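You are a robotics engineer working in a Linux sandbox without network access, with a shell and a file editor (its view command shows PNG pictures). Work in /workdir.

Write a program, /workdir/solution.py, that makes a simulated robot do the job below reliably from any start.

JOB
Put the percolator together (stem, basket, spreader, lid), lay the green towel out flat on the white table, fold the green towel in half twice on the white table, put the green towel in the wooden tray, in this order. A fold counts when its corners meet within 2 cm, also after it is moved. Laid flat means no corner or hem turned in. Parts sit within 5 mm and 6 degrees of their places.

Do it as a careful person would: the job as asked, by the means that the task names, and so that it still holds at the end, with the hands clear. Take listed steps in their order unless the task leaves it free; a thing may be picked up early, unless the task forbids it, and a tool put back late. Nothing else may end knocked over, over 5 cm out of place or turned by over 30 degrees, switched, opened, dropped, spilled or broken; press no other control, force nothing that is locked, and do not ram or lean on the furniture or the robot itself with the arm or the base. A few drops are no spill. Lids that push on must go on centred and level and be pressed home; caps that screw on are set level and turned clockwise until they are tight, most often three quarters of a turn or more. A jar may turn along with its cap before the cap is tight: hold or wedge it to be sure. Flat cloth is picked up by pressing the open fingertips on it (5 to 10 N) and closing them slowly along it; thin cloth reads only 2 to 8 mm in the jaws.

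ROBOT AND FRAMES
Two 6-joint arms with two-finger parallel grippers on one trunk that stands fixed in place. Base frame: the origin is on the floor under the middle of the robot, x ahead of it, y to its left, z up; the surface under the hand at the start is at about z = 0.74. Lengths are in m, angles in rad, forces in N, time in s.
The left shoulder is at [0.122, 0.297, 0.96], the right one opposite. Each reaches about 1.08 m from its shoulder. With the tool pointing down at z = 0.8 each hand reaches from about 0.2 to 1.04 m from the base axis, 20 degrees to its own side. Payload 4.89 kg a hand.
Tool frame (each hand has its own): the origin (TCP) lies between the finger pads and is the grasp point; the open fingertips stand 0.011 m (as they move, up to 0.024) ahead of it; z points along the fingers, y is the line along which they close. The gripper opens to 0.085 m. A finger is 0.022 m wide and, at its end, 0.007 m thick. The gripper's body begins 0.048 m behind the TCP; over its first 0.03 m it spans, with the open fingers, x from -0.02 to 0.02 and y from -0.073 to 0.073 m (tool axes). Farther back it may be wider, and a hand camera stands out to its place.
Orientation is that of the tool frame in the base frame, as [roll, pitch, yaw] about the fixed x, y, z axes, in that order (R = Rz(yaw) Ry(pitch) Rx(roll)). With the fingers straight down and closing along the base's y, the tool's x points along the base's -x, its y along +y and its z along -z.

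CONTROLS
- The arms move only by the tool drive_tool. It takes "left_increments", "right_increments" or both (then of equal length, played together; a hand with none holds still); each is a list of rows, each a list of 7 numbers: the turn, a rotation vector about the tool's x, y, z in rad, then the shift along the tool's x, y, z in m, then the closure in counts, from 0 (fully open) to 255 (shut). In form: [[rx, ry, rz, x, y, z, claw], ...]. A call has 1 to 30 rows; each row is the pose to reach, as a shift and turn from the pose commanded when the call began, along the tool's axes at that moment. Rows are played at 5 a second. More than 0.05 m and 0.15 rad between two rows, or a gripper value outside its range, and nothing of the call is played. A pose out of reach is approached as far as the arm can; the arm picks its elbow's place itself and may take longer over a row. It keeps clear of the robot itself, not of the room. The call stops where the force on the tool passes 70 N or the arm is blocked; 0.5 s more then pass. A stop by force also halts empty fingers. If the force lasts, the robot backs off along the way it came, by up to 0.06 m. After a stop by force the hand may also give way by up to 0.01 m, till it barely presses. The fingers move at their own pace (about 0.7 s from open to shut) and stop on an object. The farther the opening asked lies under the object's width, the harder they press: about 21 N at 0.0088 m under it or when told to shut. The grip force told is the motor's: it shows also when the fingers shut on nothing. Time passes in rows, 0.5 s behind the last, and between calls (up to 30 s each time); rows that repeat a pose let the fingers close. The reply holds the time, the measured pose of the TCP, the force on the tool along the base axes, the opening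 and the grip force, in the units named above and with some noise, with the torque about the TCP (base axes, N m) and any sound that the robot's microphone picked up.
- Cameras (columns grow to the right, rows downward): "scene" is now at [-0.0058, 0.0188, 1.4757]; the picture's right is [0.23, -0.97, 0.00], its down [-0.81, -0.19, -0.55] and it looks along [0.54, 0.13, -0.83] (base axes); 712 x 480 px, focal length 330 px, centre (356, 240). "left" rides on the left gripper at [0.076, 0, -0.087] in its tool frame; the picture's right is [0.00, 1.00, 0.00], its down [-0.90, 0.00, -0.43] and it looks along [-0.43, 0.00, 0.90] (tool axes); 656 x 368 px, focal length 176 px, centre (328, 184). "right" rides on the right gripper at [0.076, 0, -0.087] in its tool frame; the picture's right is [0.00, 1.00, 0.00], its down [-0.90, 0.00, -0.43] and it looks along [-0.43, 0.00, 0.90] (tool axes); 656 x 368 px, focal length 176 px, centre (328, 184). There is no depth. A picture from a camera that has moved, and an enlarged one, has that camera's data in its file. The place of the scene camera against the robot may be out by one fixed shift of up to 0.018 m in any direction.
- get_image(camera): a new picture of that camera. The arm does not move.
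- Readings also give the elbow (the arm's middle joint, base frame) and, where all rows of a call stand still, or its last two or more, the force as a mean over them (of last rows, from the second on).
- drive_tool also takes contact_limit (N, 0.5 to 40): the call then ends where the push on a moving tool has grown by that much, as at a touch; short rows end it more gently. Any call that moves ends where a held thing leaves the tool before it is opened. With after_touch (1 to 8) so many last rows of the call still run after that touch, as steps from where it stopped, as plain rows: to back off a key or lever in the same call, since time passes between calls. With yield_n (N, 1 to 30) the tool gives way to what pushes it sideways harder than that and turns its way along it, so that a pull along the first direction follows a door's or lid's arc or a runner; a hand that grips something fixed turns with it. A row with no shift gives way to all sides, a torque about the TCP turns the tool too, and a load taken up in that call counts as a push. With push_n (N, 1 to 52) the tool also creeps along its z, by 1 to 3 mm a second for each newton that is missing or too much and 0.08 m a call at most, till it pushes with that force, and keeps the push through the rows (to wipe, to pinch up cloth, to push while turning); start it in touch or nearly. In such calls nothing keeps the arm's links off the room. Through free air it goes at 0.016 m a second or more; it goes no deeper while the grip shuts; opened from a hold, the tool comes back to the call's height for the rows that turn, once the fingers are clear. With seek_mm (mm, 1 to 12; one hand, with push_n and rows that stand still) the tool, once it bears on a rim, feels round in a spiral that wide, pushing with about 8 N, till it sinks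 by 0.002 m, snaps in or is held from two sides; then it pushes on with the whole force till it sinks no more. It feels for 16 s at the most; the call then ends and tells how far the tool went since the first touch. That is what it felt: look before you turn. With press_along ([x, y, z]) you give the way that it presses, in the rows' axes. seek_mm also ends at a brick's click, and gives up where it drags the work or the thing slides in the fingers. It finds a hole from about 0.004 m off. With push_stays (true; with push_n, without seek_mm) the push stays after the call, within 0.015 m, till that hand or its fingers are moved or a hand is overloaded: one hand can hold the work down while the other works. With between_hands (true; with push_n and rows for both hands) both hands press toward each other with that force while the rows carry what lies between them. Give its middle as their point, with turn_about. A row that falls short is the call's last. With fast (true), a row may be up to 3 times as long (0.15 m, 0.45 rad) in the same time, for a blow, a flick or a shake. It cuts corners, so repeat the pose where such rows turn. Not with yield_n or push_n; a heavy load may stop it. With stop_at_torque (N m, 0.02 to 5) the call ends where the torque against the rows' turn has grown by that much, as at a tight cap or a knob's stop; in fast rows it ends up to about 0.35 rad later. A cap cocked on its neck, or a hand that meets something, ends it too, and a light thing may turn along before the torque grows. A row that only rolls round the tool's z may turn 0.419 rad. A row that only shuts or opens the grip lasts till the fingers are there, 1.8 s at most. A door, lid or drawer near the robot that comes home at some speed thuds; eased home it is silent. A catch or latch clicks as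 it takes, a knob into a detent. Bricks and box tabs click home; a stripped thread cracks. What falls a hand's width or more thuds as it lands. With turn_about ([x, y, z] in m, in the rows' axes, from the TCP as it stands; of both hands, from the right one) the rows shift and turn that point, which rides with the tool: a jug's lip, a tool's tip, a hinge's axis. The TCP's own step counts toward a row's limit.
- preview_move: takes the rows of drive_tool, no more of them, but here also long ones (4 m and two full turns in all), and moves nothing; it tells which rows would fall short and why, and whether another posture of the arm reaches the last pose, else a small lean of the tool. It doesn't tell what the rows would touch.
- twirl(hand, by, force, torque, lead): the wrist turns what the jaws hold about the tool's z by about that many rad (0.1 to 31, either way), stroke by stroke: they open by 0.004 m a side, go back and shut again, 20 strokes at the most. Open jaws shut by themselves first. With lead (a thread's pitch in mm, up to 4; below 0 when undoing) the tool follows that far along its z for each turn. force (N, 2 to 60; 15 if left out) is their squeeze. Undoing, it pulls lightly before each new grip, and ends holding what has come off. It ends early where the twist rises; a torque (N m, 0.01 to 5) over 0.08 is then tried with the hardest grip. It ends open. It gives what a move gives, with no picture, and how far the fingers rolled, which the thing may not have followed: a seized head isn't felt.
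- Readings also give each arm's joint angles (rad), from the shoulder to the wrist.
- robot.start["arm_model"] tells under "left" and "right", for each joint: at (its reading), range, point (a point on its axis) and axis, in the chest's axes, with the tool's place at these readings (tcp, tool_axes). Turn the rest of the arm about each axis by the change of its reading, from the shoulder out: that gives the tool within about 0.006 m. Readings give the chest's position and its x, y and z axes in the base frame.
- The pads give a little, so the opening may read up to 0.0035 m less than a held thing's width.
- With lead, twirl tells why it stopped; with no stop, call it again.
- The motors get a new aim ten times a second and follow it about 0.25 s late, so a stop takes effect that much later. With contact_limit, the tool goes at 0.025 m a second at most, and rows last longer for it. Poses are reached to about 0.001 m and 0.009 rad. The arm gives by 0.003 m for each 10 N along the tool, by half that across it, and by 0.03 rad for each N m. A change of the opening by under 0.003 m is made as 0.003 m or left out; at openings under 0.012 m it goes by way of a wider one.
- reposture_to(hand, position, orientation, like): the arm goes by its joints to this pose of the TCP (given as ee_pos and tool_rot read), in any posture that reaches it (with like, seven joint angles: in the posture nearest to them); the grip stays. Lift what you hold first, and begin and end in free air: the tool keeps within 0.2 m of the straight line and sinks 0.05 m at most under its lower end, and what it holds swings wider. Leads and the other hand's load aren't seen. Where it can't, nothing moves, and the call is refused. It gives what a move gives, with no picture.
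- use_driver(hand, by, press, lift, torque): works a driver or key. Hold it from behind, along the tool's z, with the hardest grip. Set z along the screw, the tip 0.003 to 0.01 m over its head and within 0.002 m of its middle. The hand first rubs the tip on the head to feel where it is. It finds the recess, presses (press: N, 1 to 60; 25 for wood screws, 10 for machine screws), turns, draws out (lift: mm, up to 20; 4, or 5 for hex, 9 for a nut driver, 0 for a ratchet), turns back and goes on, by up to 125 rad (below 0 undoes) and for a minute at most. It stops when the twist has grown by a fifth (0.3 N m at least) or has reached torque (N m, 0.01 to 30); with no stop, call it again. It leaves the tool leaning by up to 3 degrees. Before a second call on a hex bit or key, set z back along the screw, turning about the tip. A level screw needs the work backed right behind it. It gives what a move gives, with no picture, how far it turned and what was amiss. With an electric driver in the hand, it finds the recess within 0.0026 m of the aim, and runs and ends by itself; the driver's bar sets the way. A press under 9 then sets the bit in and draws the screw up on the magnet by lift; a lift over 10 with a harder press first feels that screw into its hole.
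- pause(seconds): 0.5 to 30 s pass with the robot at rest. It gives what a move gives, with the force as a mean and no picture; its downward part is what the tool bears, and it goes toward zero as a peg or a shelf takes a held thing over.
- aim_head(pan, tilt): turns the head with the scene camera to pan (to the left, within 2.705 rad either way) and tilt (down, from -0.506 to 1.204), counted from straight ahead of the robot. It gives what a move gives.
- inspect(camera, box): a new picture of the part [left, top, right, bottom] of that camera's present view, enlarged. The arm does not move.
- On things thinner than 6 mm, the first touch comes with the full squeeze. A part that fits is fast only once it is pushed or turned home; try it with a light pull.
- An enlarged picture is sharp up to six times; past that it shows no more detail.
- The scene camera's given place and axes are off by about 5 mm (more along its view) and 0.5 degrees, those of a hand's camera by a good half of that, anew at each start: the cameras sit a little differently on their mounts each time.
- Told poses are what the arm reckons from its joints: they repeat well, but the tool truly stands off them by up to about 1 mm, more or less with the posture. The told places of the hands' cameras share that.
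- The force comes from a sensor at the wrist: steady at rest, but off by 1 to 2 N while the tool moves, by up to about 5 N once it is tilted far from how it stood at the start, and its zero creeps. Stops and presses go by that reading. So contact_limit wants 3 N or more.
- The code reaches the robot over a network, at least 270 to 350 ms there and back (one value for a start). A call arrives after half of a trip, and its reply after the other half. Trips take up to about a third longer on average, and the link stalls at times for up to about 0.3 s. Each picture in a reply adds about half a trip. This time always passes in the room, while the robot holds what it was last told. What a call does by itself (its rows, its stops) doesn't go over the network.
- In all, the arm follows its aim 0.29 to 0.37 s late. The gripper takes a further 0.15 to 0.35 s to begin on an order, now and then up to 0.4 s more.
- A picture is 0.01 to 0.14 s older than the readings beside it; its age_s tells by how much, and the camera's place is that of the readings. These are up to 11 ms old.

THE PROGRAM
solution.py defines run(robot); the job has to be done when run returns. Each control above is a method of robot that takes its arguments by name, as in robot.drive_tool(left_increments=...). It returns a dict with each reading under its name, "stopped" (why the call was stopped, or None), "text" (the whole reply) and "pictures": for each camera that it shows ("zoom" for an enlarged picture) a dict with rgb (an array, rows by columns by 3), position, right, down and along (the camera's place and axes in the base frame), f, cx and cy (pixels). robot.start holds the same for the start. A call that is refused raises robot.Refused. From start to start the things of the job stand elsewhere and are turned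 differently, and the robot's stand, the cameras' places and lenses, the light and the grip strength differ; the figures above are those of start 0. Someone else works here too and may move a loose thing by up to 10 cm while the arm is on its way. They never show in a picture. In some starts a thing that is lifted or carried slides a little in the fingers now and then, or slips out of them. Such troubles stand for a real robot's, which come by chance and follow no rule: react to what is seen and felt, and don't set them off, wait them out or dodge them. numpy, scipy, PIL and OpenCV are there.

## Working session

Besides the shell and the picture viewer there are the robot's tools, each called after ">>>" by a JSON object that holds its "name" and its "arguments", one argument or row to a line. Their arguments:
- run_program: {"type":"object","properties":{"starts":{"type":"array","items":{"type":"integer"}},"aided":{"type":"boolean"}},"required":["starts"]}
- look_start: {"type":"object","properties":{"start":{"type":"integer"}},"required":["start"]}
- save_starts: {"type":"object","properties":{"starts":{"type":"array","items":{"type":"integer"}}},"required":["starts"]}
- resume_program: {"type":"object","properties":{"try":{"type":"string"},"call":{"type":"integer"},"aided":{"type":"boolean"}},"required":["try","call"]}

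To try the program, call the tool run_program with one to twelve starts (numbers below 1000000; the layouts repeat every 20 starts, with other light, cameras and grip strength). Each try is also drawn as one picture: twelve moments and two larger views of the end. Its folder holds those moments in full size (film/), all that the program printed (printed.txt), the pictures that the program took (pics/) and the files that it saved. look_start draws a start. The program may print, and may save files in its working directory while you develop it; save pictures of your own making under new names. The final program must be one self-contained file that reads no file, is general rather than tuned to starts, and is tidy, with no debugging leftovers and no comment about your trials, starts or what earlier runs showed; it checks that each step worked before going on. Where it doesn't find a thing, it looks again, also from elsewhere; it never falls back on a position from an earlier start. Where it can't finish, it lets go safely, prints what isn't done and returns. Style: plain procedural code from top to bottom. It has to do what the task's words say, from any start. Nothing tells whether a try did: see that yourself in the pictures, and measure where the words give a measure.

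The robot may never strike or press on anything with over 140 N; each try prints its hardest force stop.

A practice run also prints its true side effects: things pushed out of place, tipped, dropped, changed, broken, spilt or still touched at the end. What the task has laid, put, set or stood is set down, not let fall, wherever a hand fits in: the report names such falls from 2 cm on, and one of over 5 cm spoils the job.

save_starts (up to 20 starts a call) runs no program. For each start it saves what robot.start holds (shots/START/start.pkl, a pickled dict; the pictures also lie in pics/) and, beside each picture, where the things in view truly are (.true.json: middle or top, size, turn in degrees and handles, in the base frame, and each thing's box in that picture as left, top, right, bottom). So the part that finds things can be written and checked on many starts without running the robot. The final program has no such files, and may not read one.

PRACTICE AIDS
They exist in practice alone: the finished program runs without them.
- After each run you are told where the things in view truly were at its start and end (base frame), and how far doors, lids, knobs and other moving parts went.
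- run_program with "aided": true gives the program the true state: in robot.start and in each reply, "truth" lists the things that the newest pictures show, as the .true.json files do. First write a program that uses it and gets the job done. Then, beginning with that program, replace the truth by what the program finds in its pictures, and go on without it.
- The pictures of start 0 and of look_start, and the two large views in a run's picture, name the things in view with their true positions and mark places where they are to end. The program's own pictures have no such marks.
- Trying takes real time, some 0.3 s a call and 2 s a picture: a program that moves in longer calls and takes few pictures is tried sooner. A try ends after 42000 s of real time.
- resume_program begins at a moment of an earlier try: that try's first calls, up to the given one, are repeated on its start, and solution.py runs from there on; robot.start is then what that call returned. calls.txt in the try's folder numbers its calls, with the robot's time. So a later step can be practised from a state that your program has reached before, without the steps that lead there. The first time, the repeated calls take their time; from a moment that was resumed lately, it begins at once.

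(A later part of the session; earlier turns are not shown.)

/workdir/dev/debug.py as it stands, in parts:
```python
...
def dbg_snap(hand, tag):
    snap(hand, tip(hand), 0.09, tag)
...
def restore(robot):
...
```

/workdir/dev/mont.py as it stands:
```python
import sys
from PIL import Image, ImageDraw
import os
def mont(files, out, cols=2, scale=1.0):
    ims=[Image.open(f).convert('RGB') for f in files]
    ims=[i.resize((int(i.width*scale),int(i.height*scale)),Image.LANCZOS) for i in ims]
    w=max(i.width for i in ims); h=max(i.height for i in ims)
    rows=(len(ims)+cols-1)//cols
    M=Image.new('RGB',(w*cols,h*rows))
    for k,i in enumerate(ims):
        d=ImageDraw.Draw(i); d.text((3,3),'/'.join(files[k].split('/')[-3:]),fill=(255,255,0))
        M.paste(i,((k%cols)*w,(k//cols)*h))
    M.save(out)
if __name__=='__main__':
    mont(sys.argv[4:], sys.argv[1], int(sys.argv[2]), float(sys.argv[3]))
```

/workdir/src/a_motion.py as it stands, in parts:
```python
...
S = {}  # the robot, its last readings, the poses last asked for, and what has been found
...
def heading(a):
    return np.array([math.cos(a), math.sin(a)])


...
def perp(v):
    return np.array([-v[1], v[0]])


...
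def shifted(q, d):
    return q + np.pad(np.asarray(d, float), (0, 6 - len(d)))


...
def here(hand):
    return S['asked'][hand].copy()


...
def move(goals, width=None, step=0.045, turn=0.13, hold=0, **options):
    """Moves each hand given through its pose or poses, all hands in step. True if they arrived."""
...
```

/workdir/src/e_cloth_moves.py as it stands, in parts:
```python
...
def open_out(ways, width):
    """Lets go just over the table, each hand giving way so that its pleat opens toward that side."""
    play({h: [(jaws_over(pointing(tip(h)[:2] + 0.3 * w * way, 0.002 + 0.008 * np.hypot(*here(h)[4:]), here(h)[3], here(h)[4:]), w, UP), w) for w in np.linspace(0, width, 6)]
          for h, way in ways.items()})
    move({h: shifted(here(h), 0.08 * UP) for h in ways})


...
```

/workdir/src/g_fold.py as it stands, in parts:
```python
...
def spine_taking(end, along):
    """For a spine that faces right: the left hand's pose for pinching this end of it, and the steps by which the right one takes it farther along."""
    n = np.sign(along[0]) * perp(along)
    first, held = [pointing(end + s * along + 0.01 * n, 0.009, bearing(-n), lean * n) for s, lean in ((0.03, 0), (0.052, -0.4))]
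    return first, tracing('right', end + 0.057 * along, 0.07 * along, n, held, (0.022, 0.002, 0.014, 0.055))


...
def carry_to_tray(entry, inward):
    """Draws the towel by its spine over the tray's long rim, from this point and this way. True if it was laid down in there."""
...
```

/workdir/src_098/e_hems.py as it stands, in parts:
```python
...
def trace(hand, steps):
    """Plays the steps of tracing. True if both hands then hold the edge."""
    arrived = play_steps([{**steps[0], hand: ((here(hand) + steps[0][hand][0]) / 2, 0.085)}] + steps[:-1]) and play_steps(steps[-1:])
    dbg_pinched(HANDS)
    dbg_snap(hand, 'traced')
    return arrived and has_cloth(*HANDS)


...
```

```bash
cd /workdir; cut -c1-170 runs/100_start188/log.txt; python3 dev/mont.py tmp/a.png 3 0.8 runs/100_start188/peek*
```

```text
  5  847/1861     peek01 s0 [[480,244,741],[485,245,742],[481,245,744],[476,235,747]] open 0.230 top 0.806 d01,02,03,12,13,23 (5 3 11 4 14 11)
  7  850/1874     peek02 s1 [[480,244,741],[485,245,742],[481,244,744],[476,235,747]] open 0.230 top 0.808 d01,02,03,12,13,23 (5 3 11 4 14 10)
  9  852/1889     peek03 s2 [[480,244,741],[485,245,742],[481,244,744],[476,235,747]] open 0.230 top 0.808 d01,02,03,12,13,23 (5 3 11 4 14 10)
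 11  854/1903     peek04 s3 [[480,244,741],[485,245,742],[481,244,744],[476,235,747]] open 0.230 top 0.798 d01,02,03,12,13,23 (5 3 11 4 14 10)
 13  857/1916     peek05 s4 [[479,242,741],[484,243,742],[480,243,744],[475,233,747]] open 0.230 top 0.774 d01,02,03,12,13,23 (5 3 11 4 14 11)
 15  858/1927     peek06 s5 [[479,242,741],[484,243,742],[480,243,744],[475,233,747]] open 0.230 top 0.774 d01,02,03,12,13,23 (5 3 11 4 14 11)
 17  861/1942     peek07 s6 [[478,240,741],[483,241,742],[479,241,744],[474,229,747]] open 0.240 top 0.774 d01,02,03,12,13,23 (5 3 13 4 15 13)
 17  861/1942   pinched (left [ 0.6412  0.1064  0.7824 -1.616 ] 0.0022 26) (right [ 0.5656  0.0939  0.7659 -0.0452] 0.0059 26)
 17  861/1942 real time 1943
```

View /workdir/tmp/a.png

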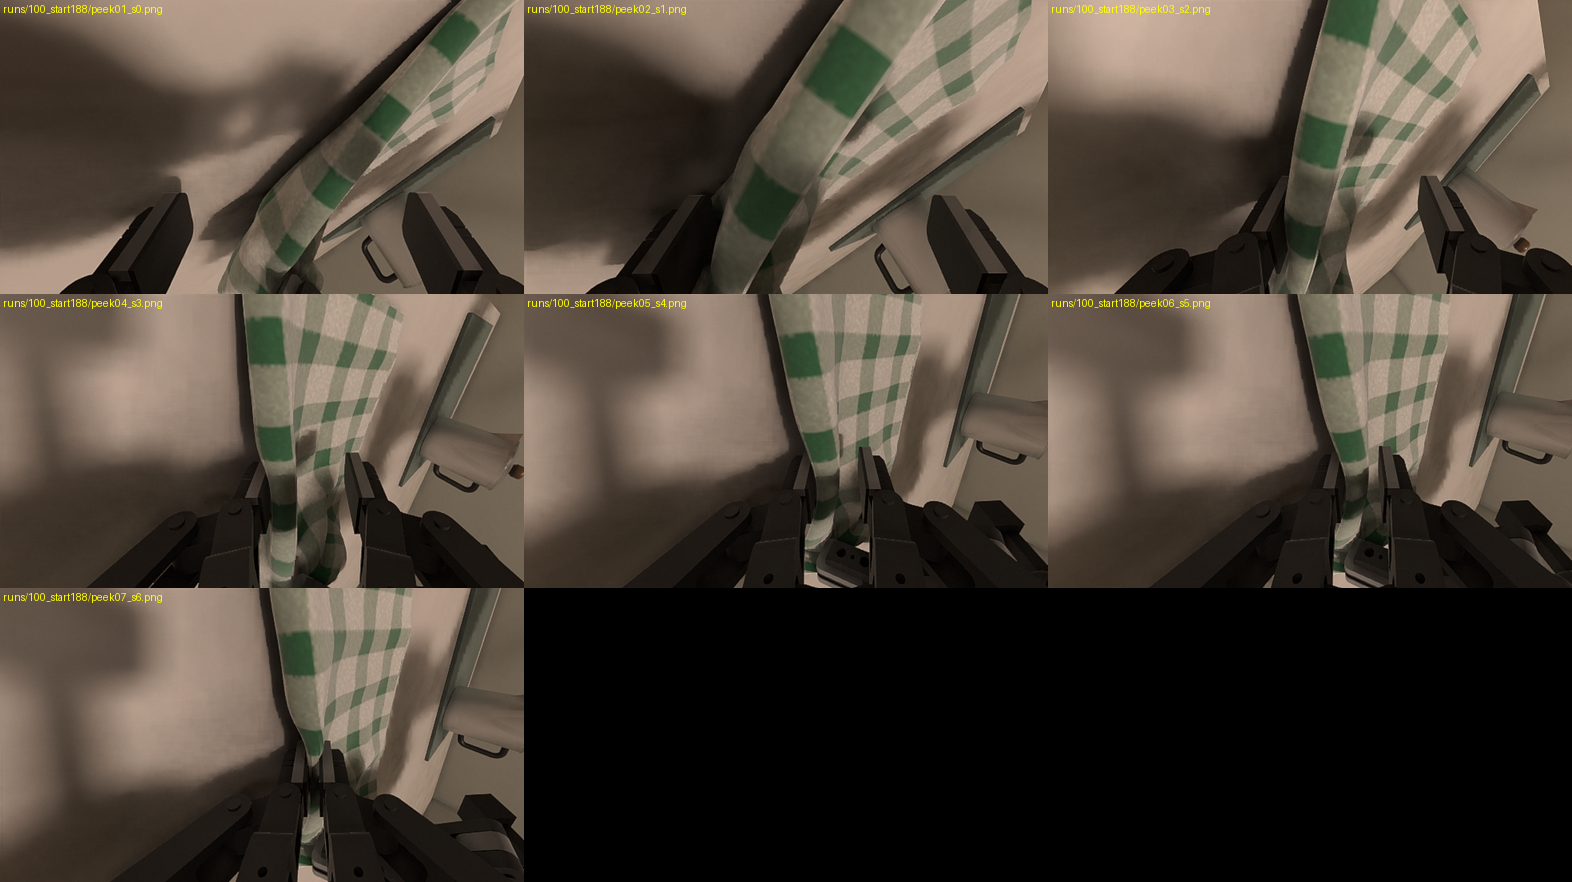

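```bash
cd /workdir && cat > dev/r9.py <<'EOF'


def run(robot):
    restore(robot)
    along = -heading(-0.0452)
    first, steps = spine_taking(np.array([0.6923, 0.0846]), along)
    n = np.sign(along[0]) * perp(along)
    #VAR
    trace('right', steps)
    move({'left': shifted(first, 0.017 * along)})
    open_out({'left': -along}, 0.045)
    move({'left': shifted(here('left'), [0, 0.08, 0.04])})
    dbg_snap('right', 'shut')
    carry_to_tray(S['tray']['at'] - 0.19 * heading(-1.396), -1.396)
    dbg_snap('right', 'end')
EOF
python3 dev/build.py dev dev/r9.py runs/099_start188/shot085.pkl
```

```text
2049 lines
unused: ['begin', 'survey', 'assemble', 'lay_flat', 'first_fold', 'second_fold', 'put_away']
```

>>> {"name": "resume_program", "arguments": {
  "try": "099_start188",
  "call": 350,
  "aided": true
}}

```text
start 188: the program ran to its end; ended at 871 s after 16 calls; force stops 0; side effects: none; picture: runs/101_start188/film.png
truly, at the start (base frame, m): pump stem middle [0.787, 0.689, 0.811], turned 74.0 degrees; coffee basket middle [0.643, 0.685, 0.769], turned 94.0 degrees; spreader disc middle [0.496, 0.708, 0.757], turned -25.0 degrees; percolator lid middle [0.466, 0.507, 0.767], turned -52.0 degrees; green towel middle [0.691, 0.305, 0.757], its own corners [[0.668, 0.431, 0.741], [0.603, 0.334, 0.741], [0.771, 0.244, 0.741], [0.737, 0.423, 0.741]], 31% lying open; white table top [0.825, 0.195, 0.74], turned -90.0 degrees; linen tray top [0.609, -0.187, 0.745], turned -79.0 degrees; wooden tray middle [0.609, -0.187, 0.754], turned -79.0 degrees; percolator pot middle [0.696, 0.535, 0.814], turned -90.0 degrees; draining board middle [0.625, 0.595, 0.744], turned -90.0 degrees
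truly, at the end (base frame, m): percolator lid middle [0.685, 0.535, 0.89], turned -51.0 degrees; green towel middle [0.618, -0.189, 0.749], its own corners [[0.496, -0.144, 0.746], [0.499, -0.141, 0.747], [0.497, -0.143, 0.75], [0.496, -0.153, 0.752]], 26% lying open; white table top [0.825, 0.195, 0.74], turned -90.0 degrees; linen tray top [0.609, -0.187, 0.745], turned -79.0 degrees; wooden tray middle [0.609, -0.187, 0.754], turned -79.0 degrees; percolator pot middle [0.696, 0.535, 0.814], turned -90.0 degrees; draining board middle [0.625, 0.595, 0.744], turned -90.0 degrees
```

```bash
cd /workdir; cut -c1-170 runs/101_start188/log.txt; sed "s/#VAR/steps[-1]['right'] = (shifted(steps[-1]['right'][0], 0.011 * n), 0.0)/" dev/r9.py > tmp/r9.py;  python3 dev/build.py dev tmp/r9.py runs/099_start188/shot085.pkl
```

```text
  5  852/57   pinched (left [ 0.6412  0.1064  0.7824 -1.616 ] 0.0022 26) (right [ 0.5656  0.0939  0.7659 -0.0452] 0.0041 25)
  6  852/60     peek01 traced [[482,239,741],[487,240,742],[483,239,743],[477,230,746]] open 0.230 top 0.775 d01,02,03,12,13,23 (5 2 11 4 14 11)
 11  859/115     peek02 shut [[481,238,741],[487,239,742],[483,238,743],[477,229,746]] open 0.240 top 0.774 d01,02,03,12,13,23 (6 2 11 4 14 11)
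 13  865/153     peek03 in [[496,-144,746],[500,-141,747],[497,-143,750],[497,-153,752]] open 0.240 top 0.792 d01,02,03,12,13,23 (5 4 10 4 13 10)
 16  870/176     peek04 end [[496,-144,746],[499,-141,747],[497,-143,750],[496,-153,752]] open 0.260 top 0.765 d01,02,03,12,13,23 (4 4 10 4 13 10)
 16  870/176 real time 176
2049 lines
unused: ['begin', 'survey', 'assemble', 'lay_flat', 'first_fold', 'second_fold', 'put_away']
```

>>> {"name": "resume_program", "arguments": {
  "try": "099_start188",
  "call": 350,
  "aided": true
}}

```text
start 188: the program ran to its end; ended at 871 s after 16 calls; force stops 0; side effects: none; picture: runs/102_start188/film.png
truly, at the start (base frame, m): pump stem middle [0.787, 0.689, 0.811], turned 74.0 degrees; coffee basket middle [0.643, 0.685, 0.769], turned 94.0 degrees; spreader disc middle [0.496, 0.708, 0.757], turned -25.0 degrees; percolator lid middle [0.466, 0.507, 0.767], turned -52.0 degrees; green towel middle [0.691, 0.305, 0.757], its own corners [[0.668, 0.431, 0.741], [0.603, 0.334, 0.741], [0.771, 0.244, 0.741], [0.737, 0.423, 0.741]], 31% lying open; white table top [0.825, 0.195, 0.74], turned -90.0 degrees; linen tray top [0.609, -0.187, 0.745], turned -79.0 degrees; wooden tray middle [0.609, -0.187, 0.754], turned -79.0 degrees; percolator pot middle [0.696, 0.535, 0.814], turned -90.0 degrees; draining board middle [0.625, 0.595, 0.744], turned -90.0 degrees
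truly, at the end (base frame, m): percolator lid middle [0.685, 0.535, 0.89], turned -51.0 degrees; green towel middle [0.613, -0.187, 0.749], its own corners [[0.49, -0.145, 0.746], [0.493, -0.143, 0.747], [0.49, -0.147, 0.751], [0.488, -0.163, 0.752]], 26% lying open; white table top [0.825, 0.195, 0.74], turned -90.0 degrees; linen tray top [0.609, -0.187, 0.745], turned -79.0 degrees; wooden tray middle [0.609, -0.187, 0.754], turned -79.0 degrees; percolator pot middle [0.696, 0.535, 0.814], turned -90.0 degrees; draining board middle [0.625, 0.595, 0.744], turned -90.0 degrees
```

```bash
cd /workdir; cut -c1-170 runs/102_start188/log.txt
```

```text
  5  852/67   pinched (left [ 0.6412  0.1064  0.7824 -1.616 ] 0.0022 26) (right [ 0.5661  0.1049  0.7659 -0.0452] 0.0059 26)
  6  852/69     peek01 traced [[480,246,741],[485,247,742],[481,247,744],[475,237,747]] open 0.230 top 0.776 d01,02,03,12,13,23 (5 3 11 4 15 12)
 11  859/119     peek02 shut [[480,246,741],[485,248,742],[481,247,744],[475,237,747]] open 0.230 top 0.773 d01,02,03,12,13,23 (5 3 11 4 15 12)
 13  865/151     peek03 in [[490,-146,746],[493,-144,747],[490,-148,751],[488,-164,752]] open 0.240 top 0.794 d01,02,03,12,13,23 (3 5 19 6 21 16)
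 16  871/172     peek04 end [[490,-145,746],[493,-143,747],[490,-147,751],[488,-163,752]] open 0.260 top 0.767 d01,02,03,12,13,23 (3 5 19 6 21 16)
 16  871/172 real time 173
```

```bash
cd /workdir && python3 dev/build.py final && grep -n "dbg\|pickle\|open(\|truth" solution.py; sed -n 248,580p solution.py
```

```text
1914 lines
unused: []
        pic, q = robot.start['pictures'][h], measured(h)
        R = axes(q)
        S['lens'][h] = dict(pic, position=R.T @ (pic['position'] - q[:3]), **{k: R.T @ pic[k] for k in ('right', 'down', 'along')})


# ---------------------------------------------------------------- pictures

def project(pic, points):
    d = np.asarray(points, float) - pic['position']
    depth = np.maximum(d @ pic['along'], 0.01)
    return np.stack([pic['cx'] + pic['f'] * (d @ pic['right']) / depth, pic['cy'] + pic['f'] * (d @ pic['down']) / depth], -1)


def remounted(pic, mount):
    """The picture with its camera shifted and turned by a correction given in the camera's own axes."""
    A = np.array([pic['right'], pic['down'], pic['along']]).T
    right, down, along = (A @ Rot.from_rotvec(mount[3:]).as_matrix()).T
    return dict(pic, position=pic['position'] + A @ mount[:3], right=right, down=down, along=along)


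def picture(hand, centre=None, radius=0.0):
    """A picture from a hand's camera: whole, or enlarged to what lies within radius of a point."""
    if centre is None:
        pic = S['robot'].get_image(camera=hand)['pictures'][hand]
    else:
        q, lens = measured(hand), S['lens'][hand]
        R, size = axes(q), np.array(lens['rgb'].shape[1::-1], float)
        camera = dict(lens, position=q[:3] + R @ lens['position'], **{k: R @ lens[k] for k in ('right', 'down', 'along')})
        uv = project(camera, [centre + radius * np.append(heading(a), 0) for a in np.arange(12) * np.pi / 6])
        low, high = np.clip([uv.min(0), uv.max(0)], 0, size)
        half = size / 2 * np.clip(((high - low) / size).max(), 1 / 5, 0.99)
        middle = np.clip((low + high) / 2, half, size - half)
        pic = S['robot'].inspect(camera=hand, box=[int(v) for v in (*(middle - half), *(middle + half))])['pictures']['zoom']
    pic = remounted(dict(pic, position=np.asarray(pic['position'])), S['mount'][hand])
    return pic


def camera_over(hand, xy, z, yaw, free=room):
    """The pose that puts the hand's camera over a point, or as near to that as the arm has room for."""
    return within_reach(hand, pose(np.asarray(xy) + 0.076 * heading(yaw), z, yaw), free)


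def sample(image, uv):
    uv = np.asarray(uv - 0.5, np.float32)
    return cv2.remap(image, uv[..., 0], uv[..., 1], cv2.INTER_LINEAR)


def open_view(pic, uv):
    """Which of these points lie in the picture and clear of the hand's own open fingers."""
    h, w = pic['rgb'].shape[:2]
    side, down = np.abs(uv[..., 0] - pic['cx']) / pic['f'], (uv[..., 1] - pic['cy']) / pic['f']
    hand = (down > 0.1) & (side < 0.55 + 1.25 * (down - 0.1)) & ((side > 0.27) | (down > 0.53))
    return (uv[..., 0] > 1) & (uv[..., 0] < w - 1) & (uv[..., 1] > 1) & (uv[..., 1] < h - 1) & ~hand


def plan_view(pic, middle, size, cell, z, turn=0.0):
    """A picture laid onto a level plane, rows along heading(turn): its colours, what of it is seen, and each cell's place."""
    a, b = [(np.arange(n) - (n - 1) / 2) * cell for n in np.round(np.array(size) / cell).astype(int)]
    xy = middle + a[:, None, None] * heading(turn) + b[None, :, None] * perp(heading(turn))
    uv = np.clip(project(pic, np.dstack([xy, np.full(xy.shape[:2], z)])), -9, 9999)
    blur = max(0.4, 0.4 * pic['f'] * cell / (pic['position'][2] - z))
    return sample(cv2.GaussianBlur(pic['rgb'].astype(np.float32), (0, 0), blur), uv), open_view(pic, uv), xy


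def mosaic(pics, middle, size, cell, z):
    """Maps of a level plane, mostly from the camera that looks most straight down: 'edges' (complex numbers that
    turn twice as fast as the edge does), 'tint' (greener than red, beside the table) and 'holes' (dark spots)."""
    maps, total = {'edges': 0, 'tint': 0, 'holes': 0}, 0.02
    for pic in pics:
        rgb, seen, xy = plan_view(pic, middle, size, cell, z)
        if not seen.any():
            continue
        tone = np.log(rgb + 40)
        slope = (cv2.Sobel(tone, cv2.CV_32F, 0, 1) + 1j * cv2.Sobel(tone, cv2.CV_32F, 1, 0)) / 8
        slant = np.linalg.norm(xy - pic['position'][:2], axis=2) / (pic['position'][2] - z)
        weight = cv2.erode(seen.astype(np.uint8), np.ones((5, 5))) / (1 + slant ** 2) ** 3
        hue, grey = tone[..., 1] - tone[..., 0], cv2.blur(tone.mean(2), (3, 3))
        maps['edges'] += weight * (slope * slope).sum(2) / ((np.abs(slope) ** 2).sum(2) + 0.02 ** 2)
        maps['tint'] += weight * (hue - np.median(hue[seen]))
        maps['holes'] += weight * (cv2.morphologyEx(grey, cv2.MORPH_CLOSE, np.ones((7, 7))) - grey)
        total += weight
    return {'xy': xy, 'cell': cell, **{k: m / total for k, m in maps.items()}}


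# ---------------------------------------------------------------- finding shapes by their edges
# A shape is its edges' points and tangents in its own frame. Its place is
# [x, y, z of its base, slope of its axis toward x, toward y, turn about the axis].

def circles(*rings):
    """The shape made of level circles, each given as (radius, height)."""
    points, tangents = [], []
    for radius, height in rings:
        a = np.linspace(0, 2 * np.pi, int(16 + 1600 * radius), endpoint=False)
        points.append(np.stack([radius * np.cos(a), radius * np.sin(a), height + 0 * a], 1))
        tangents.append(np.stack([-np.sin(a), np.cos(a), 0 * a], 1))
    return np.concatenate(points), np.concatenate(tangents)


def rectangle(size):
    """The shape made of a level rectangle's sides, without their ends."""
    t, (x, y) = np.linspace(-0.45, 0.45, 60)[:, None], np.eye(3)[:2]
    sides = [(s * a * (a[:2] @ size) / 2 + t * b * (b[:2] @ size), b + 0 * t) for a, b in ((x, y), (y, x)) for s in (1, -1)]
    return tuple(np.concatenate(part) for part in zip(*sides))


def axes_at(place):
    z = unit([place[3], place[4], 1.0])
    x = unit(np.cross([0, 1, 0], z))
    return np.array([x, np.cross(z, x), z]).T @ Rot.from_euler('z', place[5]).as_matrix()


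def shape_scores(maps, shape, turn=0.0):
    """For every cell of a mosaic, how well the shape centred there lies on the edges."""
    points, tangents = [(part[:, :2] @ [1, 1j]) * np.exp(1j * turn) for part in shape]
    cells = np.round(np.array([points.real, points.imag]) / maps['cell']).astype(int)
    n = np.abs(cells).max(1) + 3
    kernel = np.zeros(2 * n + 1, complex)
    np.add.at(kernel, tuple(cells + n[:, None]), -tangents.conj() ** 2 / len(points))
    kernel = cv2.GaussianBlur(kernel.real, (0, 0), 0.7) + 1j * cv2.GaussianBlur(kernel.imag, (0, 0), 0.7)
    return fftconvolve(maps['edges'], kernel[::-1, ::-1], 'same').real


def find_rectangle(maps, size, turns, filled=None):
    """The best place and turn for a rectangle of this size, by its edges and by what fills it."""
    best, xy = {'score': -1.0}, maps['xy']
    for turn in turns:
        score = shape_scores(maps, rectangle(size), turn)
        if filled is not None:
            area = inset({'at': xy.mean((0, 1)), 'turn': turn, 'size': size}, xy) > 0
            score = (score + fftconvolve(filled, area / area.sum(), 'same')) / 2
        if score.max() > best['score']:
            best = {'score': score.max(), 'at': xy.reshape(-1, 2)[score.argmax()], 'turn': turn, 'size': np.array(size)}
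    return best


def outline(pic, shape, place):
    """Where a shape's points lie in a picture, and the edges' normals there."""
    uv, ahead = [project(pic, place[:3] + points @ axes_at(place).T) for points in (shape[0], shape[0] + 1e-4 * shape[1])]
    return uv, (ahead - uv)[:, ::-1] * [1, -1] / np.linalg.norm(ahead - uv, axis=1, keepdims=True)


def nearest_edges(slopes, uv, normals, reach):
    """The edge nearest to each point along its normal, and whether there is one within reach pixels."""
    t = np.arange(-reach - 1, reach + 1.01, 0.5)
    gx, gy = [sample(g, uv[:, None] + t[None, :, None] * normals[:, None]) for g in slopes]
    nx, ny = normals[:, 0, None, None], normals[:, 1, None, None]
    across, along = np.linalg.norm(gx * nx + gy * ny, axis=2), np.linalg.norm(gy * nx - gx * ny, axis=2)
    a, b, c = across[:, :-2], across[:, 1:-1], across[:, 2:]
    peak = (b >= a) & (b > c) & (b > 0.01) & (along[:, 1:-1] < 0.5 * b)
    i, k = np.arange(len(uv)), (peak * np.minimum(b, 0.06) * np.exp(-(t[1:-1] / (reach + 1)) ** 2)).argmax(1)
    a, b, c = a[i, k], b[i, k], c[i, k]
    return uv + (t[k + 1] + 0.25 * (c - a) / np.maximum(2 * b - a - c, 1e-6))[:, None] * normals, peak[i, k]


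def fit_shape(shape, pic, slopes, place, slack):
    """Lays a shape onto the edges next to it. slack tells how far each number of its place may be out.
    Gives the place and the share of the shape's points that lie on an edge."""
    spread = np.diag(np.pad(slack, (0, 6 - len(slack))))[np.flatnonzero(slack)]
    change = np.zeros(len(spread))
    for reach in (5, 3, 2, 2):
        uv, normals = outline(pic, shape, place + change @ spread)
        edges, found = nearest_edges(slopes, uv, normals, reach)

        def misses(x):
            gaps = ((outline(pic, shape, place + x @ spread)[0] - edges) * normals).sum(1)
            return np.concatenate([gaps[found], 0.5 * x])
        best = least_squares(misses, change, loss='cauchy', f_scale=0.3 * reach, max_nfev=12)
        change = best.x
    return place + change @ spread, (np.abs(best.fun[:-len(change)]) < 0.8).sum() / len(uv)


def edges_of(pic):
    """A picture's slopes, and its edges as vectors that turn twice as fast as their normals."""
    tone = np.log(cv2.GaussianBlur(pic['rgb'].astype(np.float32), (0, 0), 0.9) + 40)
    gx, gy = slopes = [cv2.Sobel(tone, cv2.CV_32F, dx, 1 - dx, scale=1 / 8) for dx in (1, 0)]
    strength = (gx * gx + gy * gy).sum(2) + 0.02 ** 2
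    return slopes, cv2.GaussianBlur(np.dstack([(gx * gx - gy * gy).sum(2) / strength, 2 * (gx * gy).sum(2) / strength]), (0, 0), 1.2)


def find_shape(shape, pic, guesses, span, slack):
    """Searches a picture for a shape within span (level, upright) of some guesses at its place, and fits it."""
    slopes, field = edges_of(pic)
    step = 3 * apart(pic['position'], guesses[0][:3] + shape[0].mean(0)) / pic['f']
    level, upright = [np.arange(-(s // d), s // d + 1) * d for s, d in zip(span, (step, 2.5 * step))]
    shifts = np.stack(np.meshgrid(level, level, upright), -1).reshape(-1, 3)
    starts = []
    for guess in guesses:
        nx, ny = outline(pic, shape, guess)[1].T
        points = guess[:3] + shape[0] @ axes_at(guess).T
        scores = np.concatenate([(sample(field, project(pic, points + part[:, None])) * np.stack([nx * nx - ny * ny, 2 * nx * ny], 1)).sum((1, 2))
                                 for part in np.array_split(shifts, len(shifts) // 4000 + 1)])
        starts += [(scores[k], shifted(guess, shifts[k])) for k in np.argsort(scores)[-2:]]
    starts = sorted(starts, key=lambda s: -s[0])[:5]
    return max((fit_shape(shape, pic, slopes, start, slack) for _, start in starts), key=lambda fit: fit[1])


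def calibrate(hand, shape, place, radius, views, prepare=dict):
    """Finds how the hand's camera truly sits, from views of a level shape of known height. Gives the shape's place."""
    seen = []
    for offset, z, yaw in views:
        move({hand: camera_over(hand, place[:2] + offset, z, yaw)}, width=0.085)
        pic = prepare(picture(hand, place[:3] + shape[0].mean(0), radius))
        found, share = find_shape(shape, pic, [place], (0.014, 0.015), [0.01, 0.01, 0.01, 0.02, 0.02, 0.03])
        if share > 0.45:
            seen.append((pic, *outline(pic, shape, found)))
    if len(seen) < len(views) - 1:
        return None
    spread = np.diag([0.01, 0.01, 0, 0, 0, 0.03] + [0.003] * 3 + [0.006] * 3)[[0, 1, *range(5, 12)]]

    def misses(x, used):
        change = x @ spread
        gaps = [((outline(remounted(pic, change[6:]), shape, place + change[:6])[0] - uv) * normals).sum(1) for pic, uv, normals in used]
        return np.concatenate([*(g * 2 / math.sqrt(len(g)) for g in gaps), 0.7 * x])
    for choices in ([seen], [seen[:k] + seen[k + 1:] for k in range(len(seen))]):
        best = min((least_squares(misses, np.zeros(len(spread)), args=(used,)) for used in choices), key=lambda fit: fit.cost)
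        miss = math.sqrt((best.fun[:-len(spread)] ** 2).sum() / len(choices[0])) / 2
        if miss < 0.7:
            S['mount'][hand] = S['mount'][hand] + (best.x @ spread)[6:]
            return place + (best.x @ spread)[:6]
    return None


# ---------------------------------------------------------------- the table, the draining board and the tray

TABLE_SIZE, BOARD_SIZE, TRAY_SIZE = (0.82, 1.27), (0.35, 0.25), (0.3, 0.225)
BOARD, TRAY_RIM = TABLE + 0.009, TABLE + 0.028
ANY_TURN = np.radians(np.arange(-90, 90, 3))


def wood_only(pic):
    """The picture with wood in one even shade and all else in another."""
    tone = np.log(cv2.GaussianBlur(pic['rgb'].astype(np.float32), (0, 0), 0.6) + 20)
    hue = tone[..., 0] - tone[..., 1]
    wood = np.clip((hue - np.median(hue[tone[..., 1] > np.percentile(tone[..., 1], 70)])) / 0.16 - 0.15, 0, 1)
    return dict(pic, rgb=np.dstack([120 + 40 * wood] * 3))


def find_furniture():
    """Finds the table, the draining board and the tray in the pictures from high above. True if all are there."""
    pics = [remounted(pic, S['mount'][hand]) for hand, pic in S['survey']]
    maps = mosaic(pics, np.array([0.7, 0.1]), (1.4, 2.0), 0.005, TABLE)
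    S['table'] = find_rectangle(maps, TABLE_SIZE, np.radians(np.arange(-8, 8.1)))
    maps = mosaic(pics, S['table']['at'], TABLE_SIZE, 0.004, BOARD)
    S['board'] = find_rectangle(maps, BOARD_SIZE, ANY_TURN, maps['tint'] > 0.04)
    maps = mosaic(pics, S['table']['at'], TABLE_SIZE, 0.004, TRAY_RIM)
    S['tray'] = find_rectangle(maps, TRAY_SIZE, ANY_TURN, maps['tint'] < -0.1)
    return S['table']['score'] > 0.25 and S['board']['score'] > 0.45 and S['tray']['score'] > 0.6


def survey():
    """Looks over the whole table, and trues the right hand's camera on the tray's rim."""
    S['survey'] = []
    for x in (0.47, 0.62, 0.36):
        move({h: [at_height(here(h), max(here(h)[2], 1.1)), pose((x, y), 1.2)] for h, y in zip(HANDS, (0.35, -0.2))}, width=0.085)
        S['survey'] += [(h, picture(h)) for h in HANDS]
        if find_furniture():
            break
    else:
        raise Unfinished('the table, the draining board and the tray were not all found')
    views = [((-0.04, 0.0), 1.12, 0), ((0.0, 0.05), 0.98, -QUARTER), ((-0.03, 0.0), 0.98, 0), ((0.0, -0.05), 0.98, QUARTER), ((0.06, 0.0), 1.04, 1.6 * QUARTER)]
    calibrate('right', rectangle(TRAY_SIZE), np.array([*S['tray']['at'], TRAY_RIM, 0, 0, S['tray']['turn']]), 0.2, views, wood_only)
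# ---------------------------------------------------------------- the percolator
# rings: the circular edges. top: the height of the rod, tube, hub or knob that the part is held by; thick: its
# diameter; deep: how far the fingers reach down it; lean: how far they may lean; seat: its base over the pot's.

PARTS = {
    'pot': {'rings': [(0.0508, 0.13), (0.047, 0.13)], 'top': 0.13},
    'stem': {'rings': [(0.0451, 0.0024)], 'top': 0.124, 'thick': 0.007, 'deep': 0.03, 'lean': 0.55, 'seat': 0.004},
    'basket': {'rings': [(0.0409, 0.04), (0.0379, 0.04), (0.0074, 0.04), (0.0044, 0.04)],
               'top': 0.04, 'thick': 0.015, 'deep': 0.018, 'lean': 0.35, 'seat': 0.064},
    'spreader': {'rings': [(0.0427, 0.0027), (0.0085, 0.016), (0.0042, 0.016)],
                 'top': 0.016, 'thick': 0.017, 'deep': 0.0105, 'lean': 0.25, 'seat': 0.104},
    'lid': {'rings': [(0.0517, 0.008), (0.0125, 0.0314)], 'top': 0.037, 'thick': 0.026, 'deep': 0.014, 'lean': 0.35, 'seat': 0.123},
}
ORDER = ('stem', 'basket', 'spreader', 'lid')
ROD_RINGS = [(0.009, 0.0616), (0.004, 0.122), (0.0026, 0.124)]
LOOSE = [0.01, 0.01, 0.01, 0.1, 0.1]
OVER_POT = 0.95


def shape_of(name):
    return circles(*PARTS[name]['rings'])


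def point_on(place, height):
    return place[:3] + height * axes_at(place)[:, 2]


def seat_of(name, raised=0.0):
    return np.array([*point_on(S['pot'], PARTS[name]['seat'] + raised), *S['pot'][3:]])


def tipped(place, pivot, turn):
    """A place turned about a point by a rotation vector."""
    R = Rot.from_rotvec(turn).as_matrix()
    z = R @ axes_at(place)[:, 2]
    return np.array([*(pivot + R @ (place[:3] - pivot)), z[0] / z[2], z[1] / z[2], 0])


def carried(place, q0, q1):
    """Where a held part goes as the hand goes from one pose to another."""
    return shifted(tipped(place, q0[:3], Rot.from_matrix(axes(q1) @ axes(q0).T).as_rotvec()), q1[:3] - q0[:3])


def carrying_to(q, place, goal):
    """The pose that brings a part, held at pose q, from its place to another."""
    a, b = axes_at(place)[:, 2], axes_at(goal)[:, 2]
    R = Rot.from_rotvec(unit(np.cross(a, b)) * math.acos(min(1, a @ b))).as_matrix()
    return pose_of(goal[:3] + R @ (q[:3] - place[:3]), R @ axes(q), q[3])


def part_scores(name, pics, middle, size):
    """For every cell round a point, how much it looks like this part standing there."""
    rings = PARTS[name]['rings']
    score = shape_scores(mosaic(pics, middle, size, 0.002, BOARD + rings[0][1]), circles(rings[0]))
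    maps = mosaic(pics, middle, size, 0.002, BOARD + (0.016 if name == 'stem' else rings[-1][1]))
    hole, knob = [cv2.dilate(np.clip(m, 0, 1), np.ones((5, 5))) for m in (maps['holes'] / 0.4, -maps['tint'] / 0.25)]
    mark = {'pot': score, 'stem': 1 - np.maximum(hole, knob), 'basket': hole, 'spreader': hole, 'lid': knob}[name]
    return score * (0.6 + 0.6 * mark) * (inset(S['table'], maps['xy']) > 0), maps['xy']


def overview(names, wide=False):
    """Looks over the draining board, or more widely round it, and notes these parts' rough places."""
    pics, middle, scores = [], S['board']['at'], {}
    for offset in ((-0.1, -0.09), (-0.1, 0.08), (0.12, 0.08), (0.12, -0.09)) + wide * ((0.3, 0.0), (0.2, -0.27), (-0.05, -0.27)):
        travel('left', camera_over('left', middle + offset, 1.08, -QUARTER), 1.08)
        pics.append(picture('left', np.append(middle + offset - [0, 0.02], BOARD), 0.18))
    for name in names:
        scores[name], xy = part_scores(name, pics, middle, (1.0, 1.0) if wide else (0.7, 0.6))
    free = np.ones(xy.shape[:2]) if 'pot' in names else np.linalg.norm(xy - S['pot'][:2], axis=2) > 0.06
    while scores:
        name = max(scores, key=lambda n: (scores[n] * free).max())
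        score = scores.pop(name) * free
```

```bash
cd /workdir && sed -n 580,895p solution.py
```

```text
        score = scores.pop(name) * free
        S[name] = np.array([*xy.reshape(-1, 2)[score.argmax()], BOARD, 0, 0, 0])
        free = free * (np.linalg.norm(xy - S[name][:2], axis=2) > 0.06)


def look_aslant(point, radius, side):
    """A picture of a point from above and a little from the robot's side (-1) or the far side (1)."""
    z = max(S['over'], point[2] + 0.06)
    travel('left', camera_over('left', point[:2] + [0.38 * side * (z + 0.087 - point[2]), 0], z, -QUARTER), z)
    return picture('left', point, radius)


def locate(name, guess, rise=0.005):
    """The exact place of a part that stands near a guess, once two views agree on it; else None."""
    (radius, height), last = PARTS[name]['rings'][0], None
    for tries, side in enumerate((1, -1, 0.7, -0.7)):
        centre = point_on(guess, height)
        guesses = [guess] + [tipped(guess, centre, 0.17 * np.append(heading(k * QUARTER), 0)) for k in range(4)]
        place, share = find_shape(shape_of(name), look_aslant(centre, radius + 0.035, side), guesses, (0.022, rise), LOOSE)
        if share < 0.45:
            if tries and last is None:
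                break
        elif last is not None and max(apart(point_on(place, height), point_on(last, height)) / 0.0015, apart(place[3:], last[3:]) / 0.03) < tries + 1:
            return (place + last) / 2
        else:
            guess = last = place
    return None


def find_part(name, others=()):
    """Finds a part where it last was, or else anywhere near the draining board."""
    for tries in range(5):
        if tries and not (name == 'stem' and tries % 2 == 0 and raise_stem()):
            overview([name, *others], wide=tries > 1)
        place = locate(name, S[name])
        if place is not None:
            if np.hypot(*place[3:5]) < 0.035:
                place = np.array([*point_on(place, PARTS[name]['rings'][0][1])[:2], place[2], 0, 0, 0])
            S[name] = place
            return
    raise Unfinished(f'the {name} was not found standing on the table')


def seated(name):
    """How far beside the pot's axis a part sits, if it does sit on its seat; else None."""
    rings = ROD_RINGS if name == 'stem' else PARTS[name]['rings']
    for side in (1, -1):
        pic = look_aslant(point_on(S['pot'], 0.125), 0.07, side * 0.7)
        pot, pot_share = find_shape(shape_of('pot'), pic, [S['pot']], (0.004, 0), [0.01, 0.01])
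        place, share = find_shape(circles(*rings), pic, [seat_of(name)], (0.004, 0.003 * (name != 'stem')), [0.003] * 2 + [0.003, 0.03, 0.03] * (name != 'stem'))
        hub_share = find_shape(circles(*rings[-2 + (name == 'lid'):]), pic, [place], (0, 0), [0.0005] * 2)[1]
        offset = place[:3] - seat_of(name)[:3] - (pot - S['pot'])[:3] * (name != 'lid')
        if share > 0.5 and hub_share > 0.35 and (name == 'lid' or pot_share > 0.45) and np.linalg.norm(offset) < 0.004 and apart(place[3:5], S['pot'][3:5]) < 0.07:
            return offset * [1, 1, 0]
    return None


def grip_pose(name, place, yaw, lean):
    """The pose that holds a part by its top, the jaws closing square to its axis and leaning about that line."""
    part = PARTS[name]
    R = axes_at(place) @ axes(pose((0, 0), 0, yaw)) @ Rot.from_euler('y', lean).as_matrix()
    deep = part['deep'] - 0.011 * abs(math.sin(lean))
    return pose_of(point_on(place, part['top'] - deep / 2) + (deep / 2 - fingertips(part['thick'])) * R[:, 2], R, yaw)


def choose_grip(name):
    """The most upright grip on a part that leaves the arm room and keeps the hand off the pot."""
    def cost(yaw, lean):
        q = grip_pose(name, S[name], yaw, lean)
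        crowded = max(0, 0.025 - off_pot(*body('left', q), 0.06, 0.13)) * (apart(S[name][:2], S['pot'][:2]) > 0.04)
        return 40 * max(0, 0.022 - room('left', q)) + 20 * crowded + abs(lean) + 0.03 * abs(yaw + QUARTER)
    leans = np.linspace(-1, 1, 11) * PARTS[name]['lean']
    yaw, lean = min(((yaw, lean) for yaw in np.radians(np.arange(-135, 181, 15)) for lean in leans), key=lambda g: cost(*g))
    return grip_pose(name, S[name], yaw, lean)


def holds(name):
    return abs(opening('left') - PARTS[name]['thick']) < 0.005


def let_go(name, up=UP):
    set_jaws('left', PARTS[name]['thick'] + 0.014)
    move({'left': shifted(here('left'), (PARTS[name]['deep'] + 0.025) * up)}, step=0.02)
    S['over'] = OVER_POT
    move({'left': at_height(here('left'), max(here('left')[2], OVER_POT))}, width=0.085)


def pick_up(name):
    """Takes hold of a part and lifts it a little. Gives its place in the hand, or None."""
    part, place, grip = PARTS[name], S[name], choose_grip(name)
    S['grip'] = grip
    up = axes_at(place)[:, 2] if name == 'basket' else UP
    travel('left', shifted(grip, (part['deep'] + 0.02) * up), OVER_POT + 0.01, step=0.035)
    radius, height = part['rings'][0]
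    again, share = find_shape(shape_of(name), picture('left', point_on(place, height), radius + 0.015), [place], (0.005, 0), [0.01, 0.01])
    if share > 0.3 and apart(again[:2], place[:2]) < 0.003:
        set_jaws('left', part['thick'] + 0.02)
        if move({'left': grip}, step=0.005, contact_limit=5) or apart(here('left')[:3], grip[:3]) < 0.003:
            set_jaws('left', 0)
            q = measured('left')
            if holds(name) and move({'left': shifted(here('left'), 0.02 * up)}, step=0.01) and holds(name):
                S['over'] = max(OVER_POT, point_on(S['pot'], 0.16)[2] + q[2] - place[2])
                return carried(place, q, measured('left'))
    let_go(name, up)
    return None


def put_in(name, held, offset):
    """Brings the held part over the pot, looks at both, and lowers it onto its seat.
    Gives whether it got there, and where the part now is."""
    part, q = PARTS[name], measured('left')
    hover = PARTS['pot']['top'] + 0.025 - part['seat']
    for _ in range(5):
        travel('left', carrying_to(q, held, shifted(seat_of(name, hover), 0.015 * heading(q[3]))), S['over'], step=0.03)
        held, q = carried(held, q, measured('left')), measured('left')
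        if not holds(name):
            break
        pic = picture('left', (point_on(held, part['rings'][0][1]) + point_on(S['pot'], 0.13)) / 2, 0.075)
        pivot, hinge = point_on(held, part['top'] - part['deep'] / 2), axes(q)[:, 1]
        seen, share = find_shape(shape_of(name), pic, [tipped(held, pivot, a * hinge) for a in np.arange(-3, 4) * 0.1], (0.008, 0.008), LOOSE)
        pot, pot_share = find_shape(shape_of('pot'), pic, [S['pot']], (0.004, 0), [0.01, 0.01])
        if share < 0.3:
            break
        held, slid = seen, apart(seen[:3], held[:3]) > 0.004 or apart(seen[3:], held[3:]) > 0.06
        if pot_share < 0.2 or apart(pot[:2], S['pot'][:2]) > 0.002:
            find_part('pot')
            continue
        if slid:
            continue
        aims = [carrying_to(q, held, shifted(seat_of(name, raised), offset)) for raised in (hover - 0.017, hover - 0.037, 0.005, -0.006)]
        move({'left': aims[0]}, step=0.01)
        if name in ('spreader', 'lid') or (move({'left': aims[1]}, step=0.002, contact_limit=3) and move({'left': aims[2]}, step=0.005, contact_limit=3)):
            move({'left': aims[3]}, step=0.002, contact_limit=4)
        if name != 'stem' and here('left')[2] > aims[2][2] - 0.002:
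            play({'left': [(here('left'), 0)] * 3}, push_n=10, seek_mm=3, press_along=[float(v) for v in -axes(here('left'))[2]])
        elif name == 'lid':
            move({'left': shifted(here('left'), -0.006 * UP)}, step=0.001, contact_limit=10)
        held, q = carried(held, q, measured('left')), measured('left')
        if held[2] - seat_of(name)[2] < 0.003:
            return True, held
    return False, held


def put_back(name, held):
    """Sets a held part down where it was taken from."""
    goal = carrying_to(S['grip'], carried(held, measured('left'), S['grip']), S[name])
    travel('left', shifted(goal, 0.03 * UP), S['over'], step=0.03)
    move({'left': shifted(goal, -0.005 * UP)}, step=0.003, contact_limit=4)


def fit_in(name, offset):
    """Puts one part on its seat, and gives how far beside the pot's axis it then sits."""
    later = ORDER[ORDER.index(name) + 1:]
    crooked = None
    for _ in range(6):
        if crooked is None:
            find_part(name, later)
        else:
            S[name], crooked = crooked, None
        held = pick_up(name)
        if held is None:
            continue
        home, held = put_in(name, held, offset)
        if not home and holds(name):
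            put_back(name, held)
        let_go(name)
        sits = seated(name) if home else None
        if sits is None:
            find_part('pot')
            sits = seated(name)
        if sits is not None:
            return sits
        if home and name != 'stem':
            crooked = locate(name, seat_of(name, 0.02), rise=0.025)
    raise Unfinished(f'the {name} is not on its seat')


def assemble():
    S['over'] = OVER_POT
    views = [((0.04, 0.0), 0.95, -QUARTER), ((-0.07, 0.0), 0.96, 0), ((0.0, -0.11), 1.06, 0), ((0.0, -0.07), 0.96, QUARTER),
             ((0.08, 0.0), 1.02, 2 * QUARTER), ((0.0, 0.09), 1.0, 2 * QUARTER)]
    for tries in range(3):
        overview(['pot', *ORDER], wide=tries > 0)
        S['pot'][2] = BOARD if inset(S['board'], S['pot'][:2]) > 0 else TABLE
        pot = calibrate('left', shape_of('pot'), S['pot'], 0.075, views)
        if pot is not None:
            break
    else:
        raise Unfinished('the pot was not found')
    S['pot'], offset = pot * [1, 1, 1, 0, 0, 0], np.zeros(3)
    find_furniture()
    for name in ORDER:
        offset = fit_in(name, offset * (name != 'lid'))
    S['assembled'] = True


# ---------------------------------------------------------------- a stem that has fallen over
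# It lies on its foot's rim and its tip. The place of such a stem is under the middle of its foot, with the tip toward x.

FALLEN, FALLEN_FOOT = Rot.from_euler('y', 1.9).as_matrix(), 0.0427 * UP


def fallen_stem(every=1):
    points, tangents = circles((0.0451, 0.001))
    rod = np.array([[0, y, z] for y in (-0.004, 0.004) for z in np.linspace(0.03, 0.12, 22)])
    return np.vstack([points, rod])[::every] @ FALLEN.T + FALLEN_FOOT, np.vstack([tangents, 0 * rod + UP])[::every] @ FALLEN.T


def off_parts(xy):
    return np.min([np.linalg.norm(xy - S[name][:2], axis=-1) for name in ('pot', *ORDER[1:])], 0)


def search_fallen_stem(pics):
    """The three places round the draining board that look most like the fallen stem in all these pictures."""
    spots = S['board']['at'] + np.mgrid[-0.2:0.46:0.005, -0.3:0.3:0.005].reshape(2, -1).T
    spots = spots[(off_parts(spots) > 0.05) & (inset(S['table'], spots) > 0.02)]
    spots = np.column_stack([spots, np.interp(inset(S['board'], spots), [-0.03, 0], [TABLE, BOARD])])
    turns = [np.array([0, 0, 0, *(dip * heading(a)), a]) for a in np.radians(np.arange(0, 360, 6)) for dip in (-0.03, 0.09)]
    views = [(pic, edges_of(pic)[1], open_view(pic, project(pic, spots + FALLEN_FOOT))) for pic in pics]
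    scores, places = np.zeros((len(turns), len(spots))), []
    for k, turn in enumerate(turns):
        points, tangents = [part @ axes_at(turn).T for part in fallen_stem(4)]
        support, total = 0, 0.5
        for pic, field, seen in views:
            uv, ahead = [project(pic, spots[:, None] + p) for p in (points, points + 1e-4 * tangents)]
            sight = spots + FALLEN_FOOT - pic['position']
            weight = (seen * np.abs(sight @ np.cross(tangents[0], tangents[5])) / np.linalg.norm(sight, axis=1))[:, None]
            support -= weight * (sample(field, uv) @ [1, 1j] * np.exp(-2j * np.angle((ahead - uv) @ [1, 1j]))).real
            total += weight
        scores[k] = np.tanh(4 * support / total).mean(1)
    for _ in range(3):
        k, i = np.unravel_index(scores.argmax(), scores.shape)
        places.append(shifted(turns[k], spots[i]))
        scores[:, np.linalg.norm(spots - spots[i], axis=1) < 0.04] = -1
    return places


def find_fallen_stem():
    """The middle of the fallen stem's foot and the point on its rod to take it by, once two close views agree; else None."""
    pics, seen = [], []
    for offset in ((-0.08, -0.1), (-0.05, 0.1), (0.07, 0.1), (0.2, 0.1), (0.32, 0.0), (0.18, -0.1), (0.1, -0.02)):
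        travel('left', camera_over('left', S['board']['at'] + offset, 1.02, 0), 1.02)
        pics.append(picture('left'))
    for guess in search_fallen_stem(pics):
        middle = guess[:3] + [*(0.05 * heading(guess[5])), 0.04]
        for k in (1, -1, 0):
            travel('left', camera_over('left', middle[:2] - 0.05 * heading(guess[5] + k), OVER_POT + 0.02, 0), OVER_POT)
            guesses = [shifted(guess, [0, 0, 0, 0, 0, a]) for a in (-0.08, 0, 0.08)]
            place, share = find_shape(fallen_stem(), picture('left', middle, 0.1), guesses, (0.01, 0), [0.01, 0.01, 0.002, 0.02, 0.02, 0.1])
            points = place[:3] + (FALLEN_FOOT + np.outer([0, 0.085], FALLEN[:, 2])) @ axes_at(place).T
            if share > 0.45:
                for earlier in seen:
                    if apart(points[1], earlier[1]) < 0.008:
                        return (points + earlier) / 2
                seen.append(points)
    return None


def raise_stem():
    """Finds the fallen stem, takes it by its rod and stands it on a free spot. Where the hand has no room to lean,
    it first moves the stem. True if it was stood up."""
    def free(hand, q):
        return min(room(hand, q), off_pot(*body(hand, q), 0.06, 0.13), 0.025)
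    for _ in range(3):
        lying = find_fallen_stem()
        if lying is None:
            break
        foot, rod = lying
        way, A = unit((rod - foot)[:2]), Rot.from_euler('yz', [math.acos(unit(rod - foot)[2]), bearing(rod - foot)]).as_matrix()

        def grip_at(yaw, lean, aside):
            q = pose((0, 0), 0, yaw, aside * perp(way) - lean * way)
            return shifted(q, rod + (0.008 - SHUT) * axes(q)[:, 2])
        grips = [(wrap(bearing(way) + flip), lean, aside) for flip in (np.pi, 0) for lean in np.arange(-0.25, 0.6, 0.1) for aside in (0, -0.25, 0.25)]
        yaw, lean, aside = max(grips, key=lambda g: 60 * free('left', grip_at(*g)) + g[1] - abs(g[2]) - 0.45 * (heading(g[0]) @ way > 0))
        grip, stand = grip_at(yaw, lean, aside), lean > 0.1
        tilt, options = (max(0.25, 0.6 - lean) if stand else 1.9), []
        spots = S['board']['at'] + np.mgrid[0:0.31:0.02, -0.08:0.1:0.02].reshape(2, -1).T
        for spot in spots[(off_parts(spots) > 0.115) & (np.abs(inset(S['board'], spots)) > 0.045)]:
            for turn in np.arange(16) * np.pi / 8:
                B = Rot.from_euler('yz', [tilt, turn]).as_matrix()
                base = np.array([*spot, BOARD if inset(S['board'], spot) > 0 else TABLE])
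                q = pose_of(base + 0.045 * math.sin(tilt) * UP + B @ A.T @ (grip[:3] - foot), B @ A.T @ axes(grip), 0)
                later = pose(spot, 0.87, -QUARTER) if stand else pose(q[:2], q[2], wrap(turn + np.pi), -0.4 * heading(turn))
                path = [q, later] + [at_height(grip + t * (q - grip), 1.0) for t in (0.3, 0.6, 1)]
                options.append((min(off_parts(q[:2]) - 0.08, *(free('left', p) for p in path)) - 0.002 * abs(q[3] - grip[3]), q, base))
        worth, goal, base = max(options, key=lambda o: o[0], default=(-1, 0, 0))
        if min(worth, free('left', grip)) < -0.012:
            break
        back = -axes(grip)[:, 2]
        travel('left', shifted(grip, 0.04 * back), 0.98, width=0.035, step=0.03)
        move({'left': grip}, step=0.005, contact_limit=5)
        set_jaws('left', 0)
        if holds('stem') and travel('left', shifted(goal, 0.03 * UP), 1.0, step=0.02, turn=0.1):
            move({'left': shifted(goal, -0.003 * UP)}, step=0.003, contact_limit=3)
            S['stem'] = np.array([*base, 0, 0, 0])
        set_jaws('left', 0.03)
        move({'left': shifted(here('left'), -0.08 * axes(here('left'))[:, 2])}, step=0.01)
        move({'left': at_height(here('left'), 1.0)}, width=0.085)
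        if stand:
            return True
    return False


# ---------------------------------------------------------------- seeing the towel
# The towel is checked. Along two of its hems runs the edge of a green stripe; the other two are white.

LONG, SHORT, PERIOD, STRIPE = 0.459, 0.301, 0.04, 0.017
GREEN_HEM, WHITE_HEM = -0.003, 0.02  # from such a hem to the middle of the nearest stripe
FLAT, HALVED, QUARTERED = np.array([[LONG, SHORT], [0.298, 0.225], [0.225, 0.148]])
CELL = 0.002


def clear_of_things(xy):
    """How far points lie inside the bare part of the table."""
    return np.minimum(inset(S['table'], xy), -np.maximum(inset(S['board'], xy), inset(S['tray'], xy)))
```

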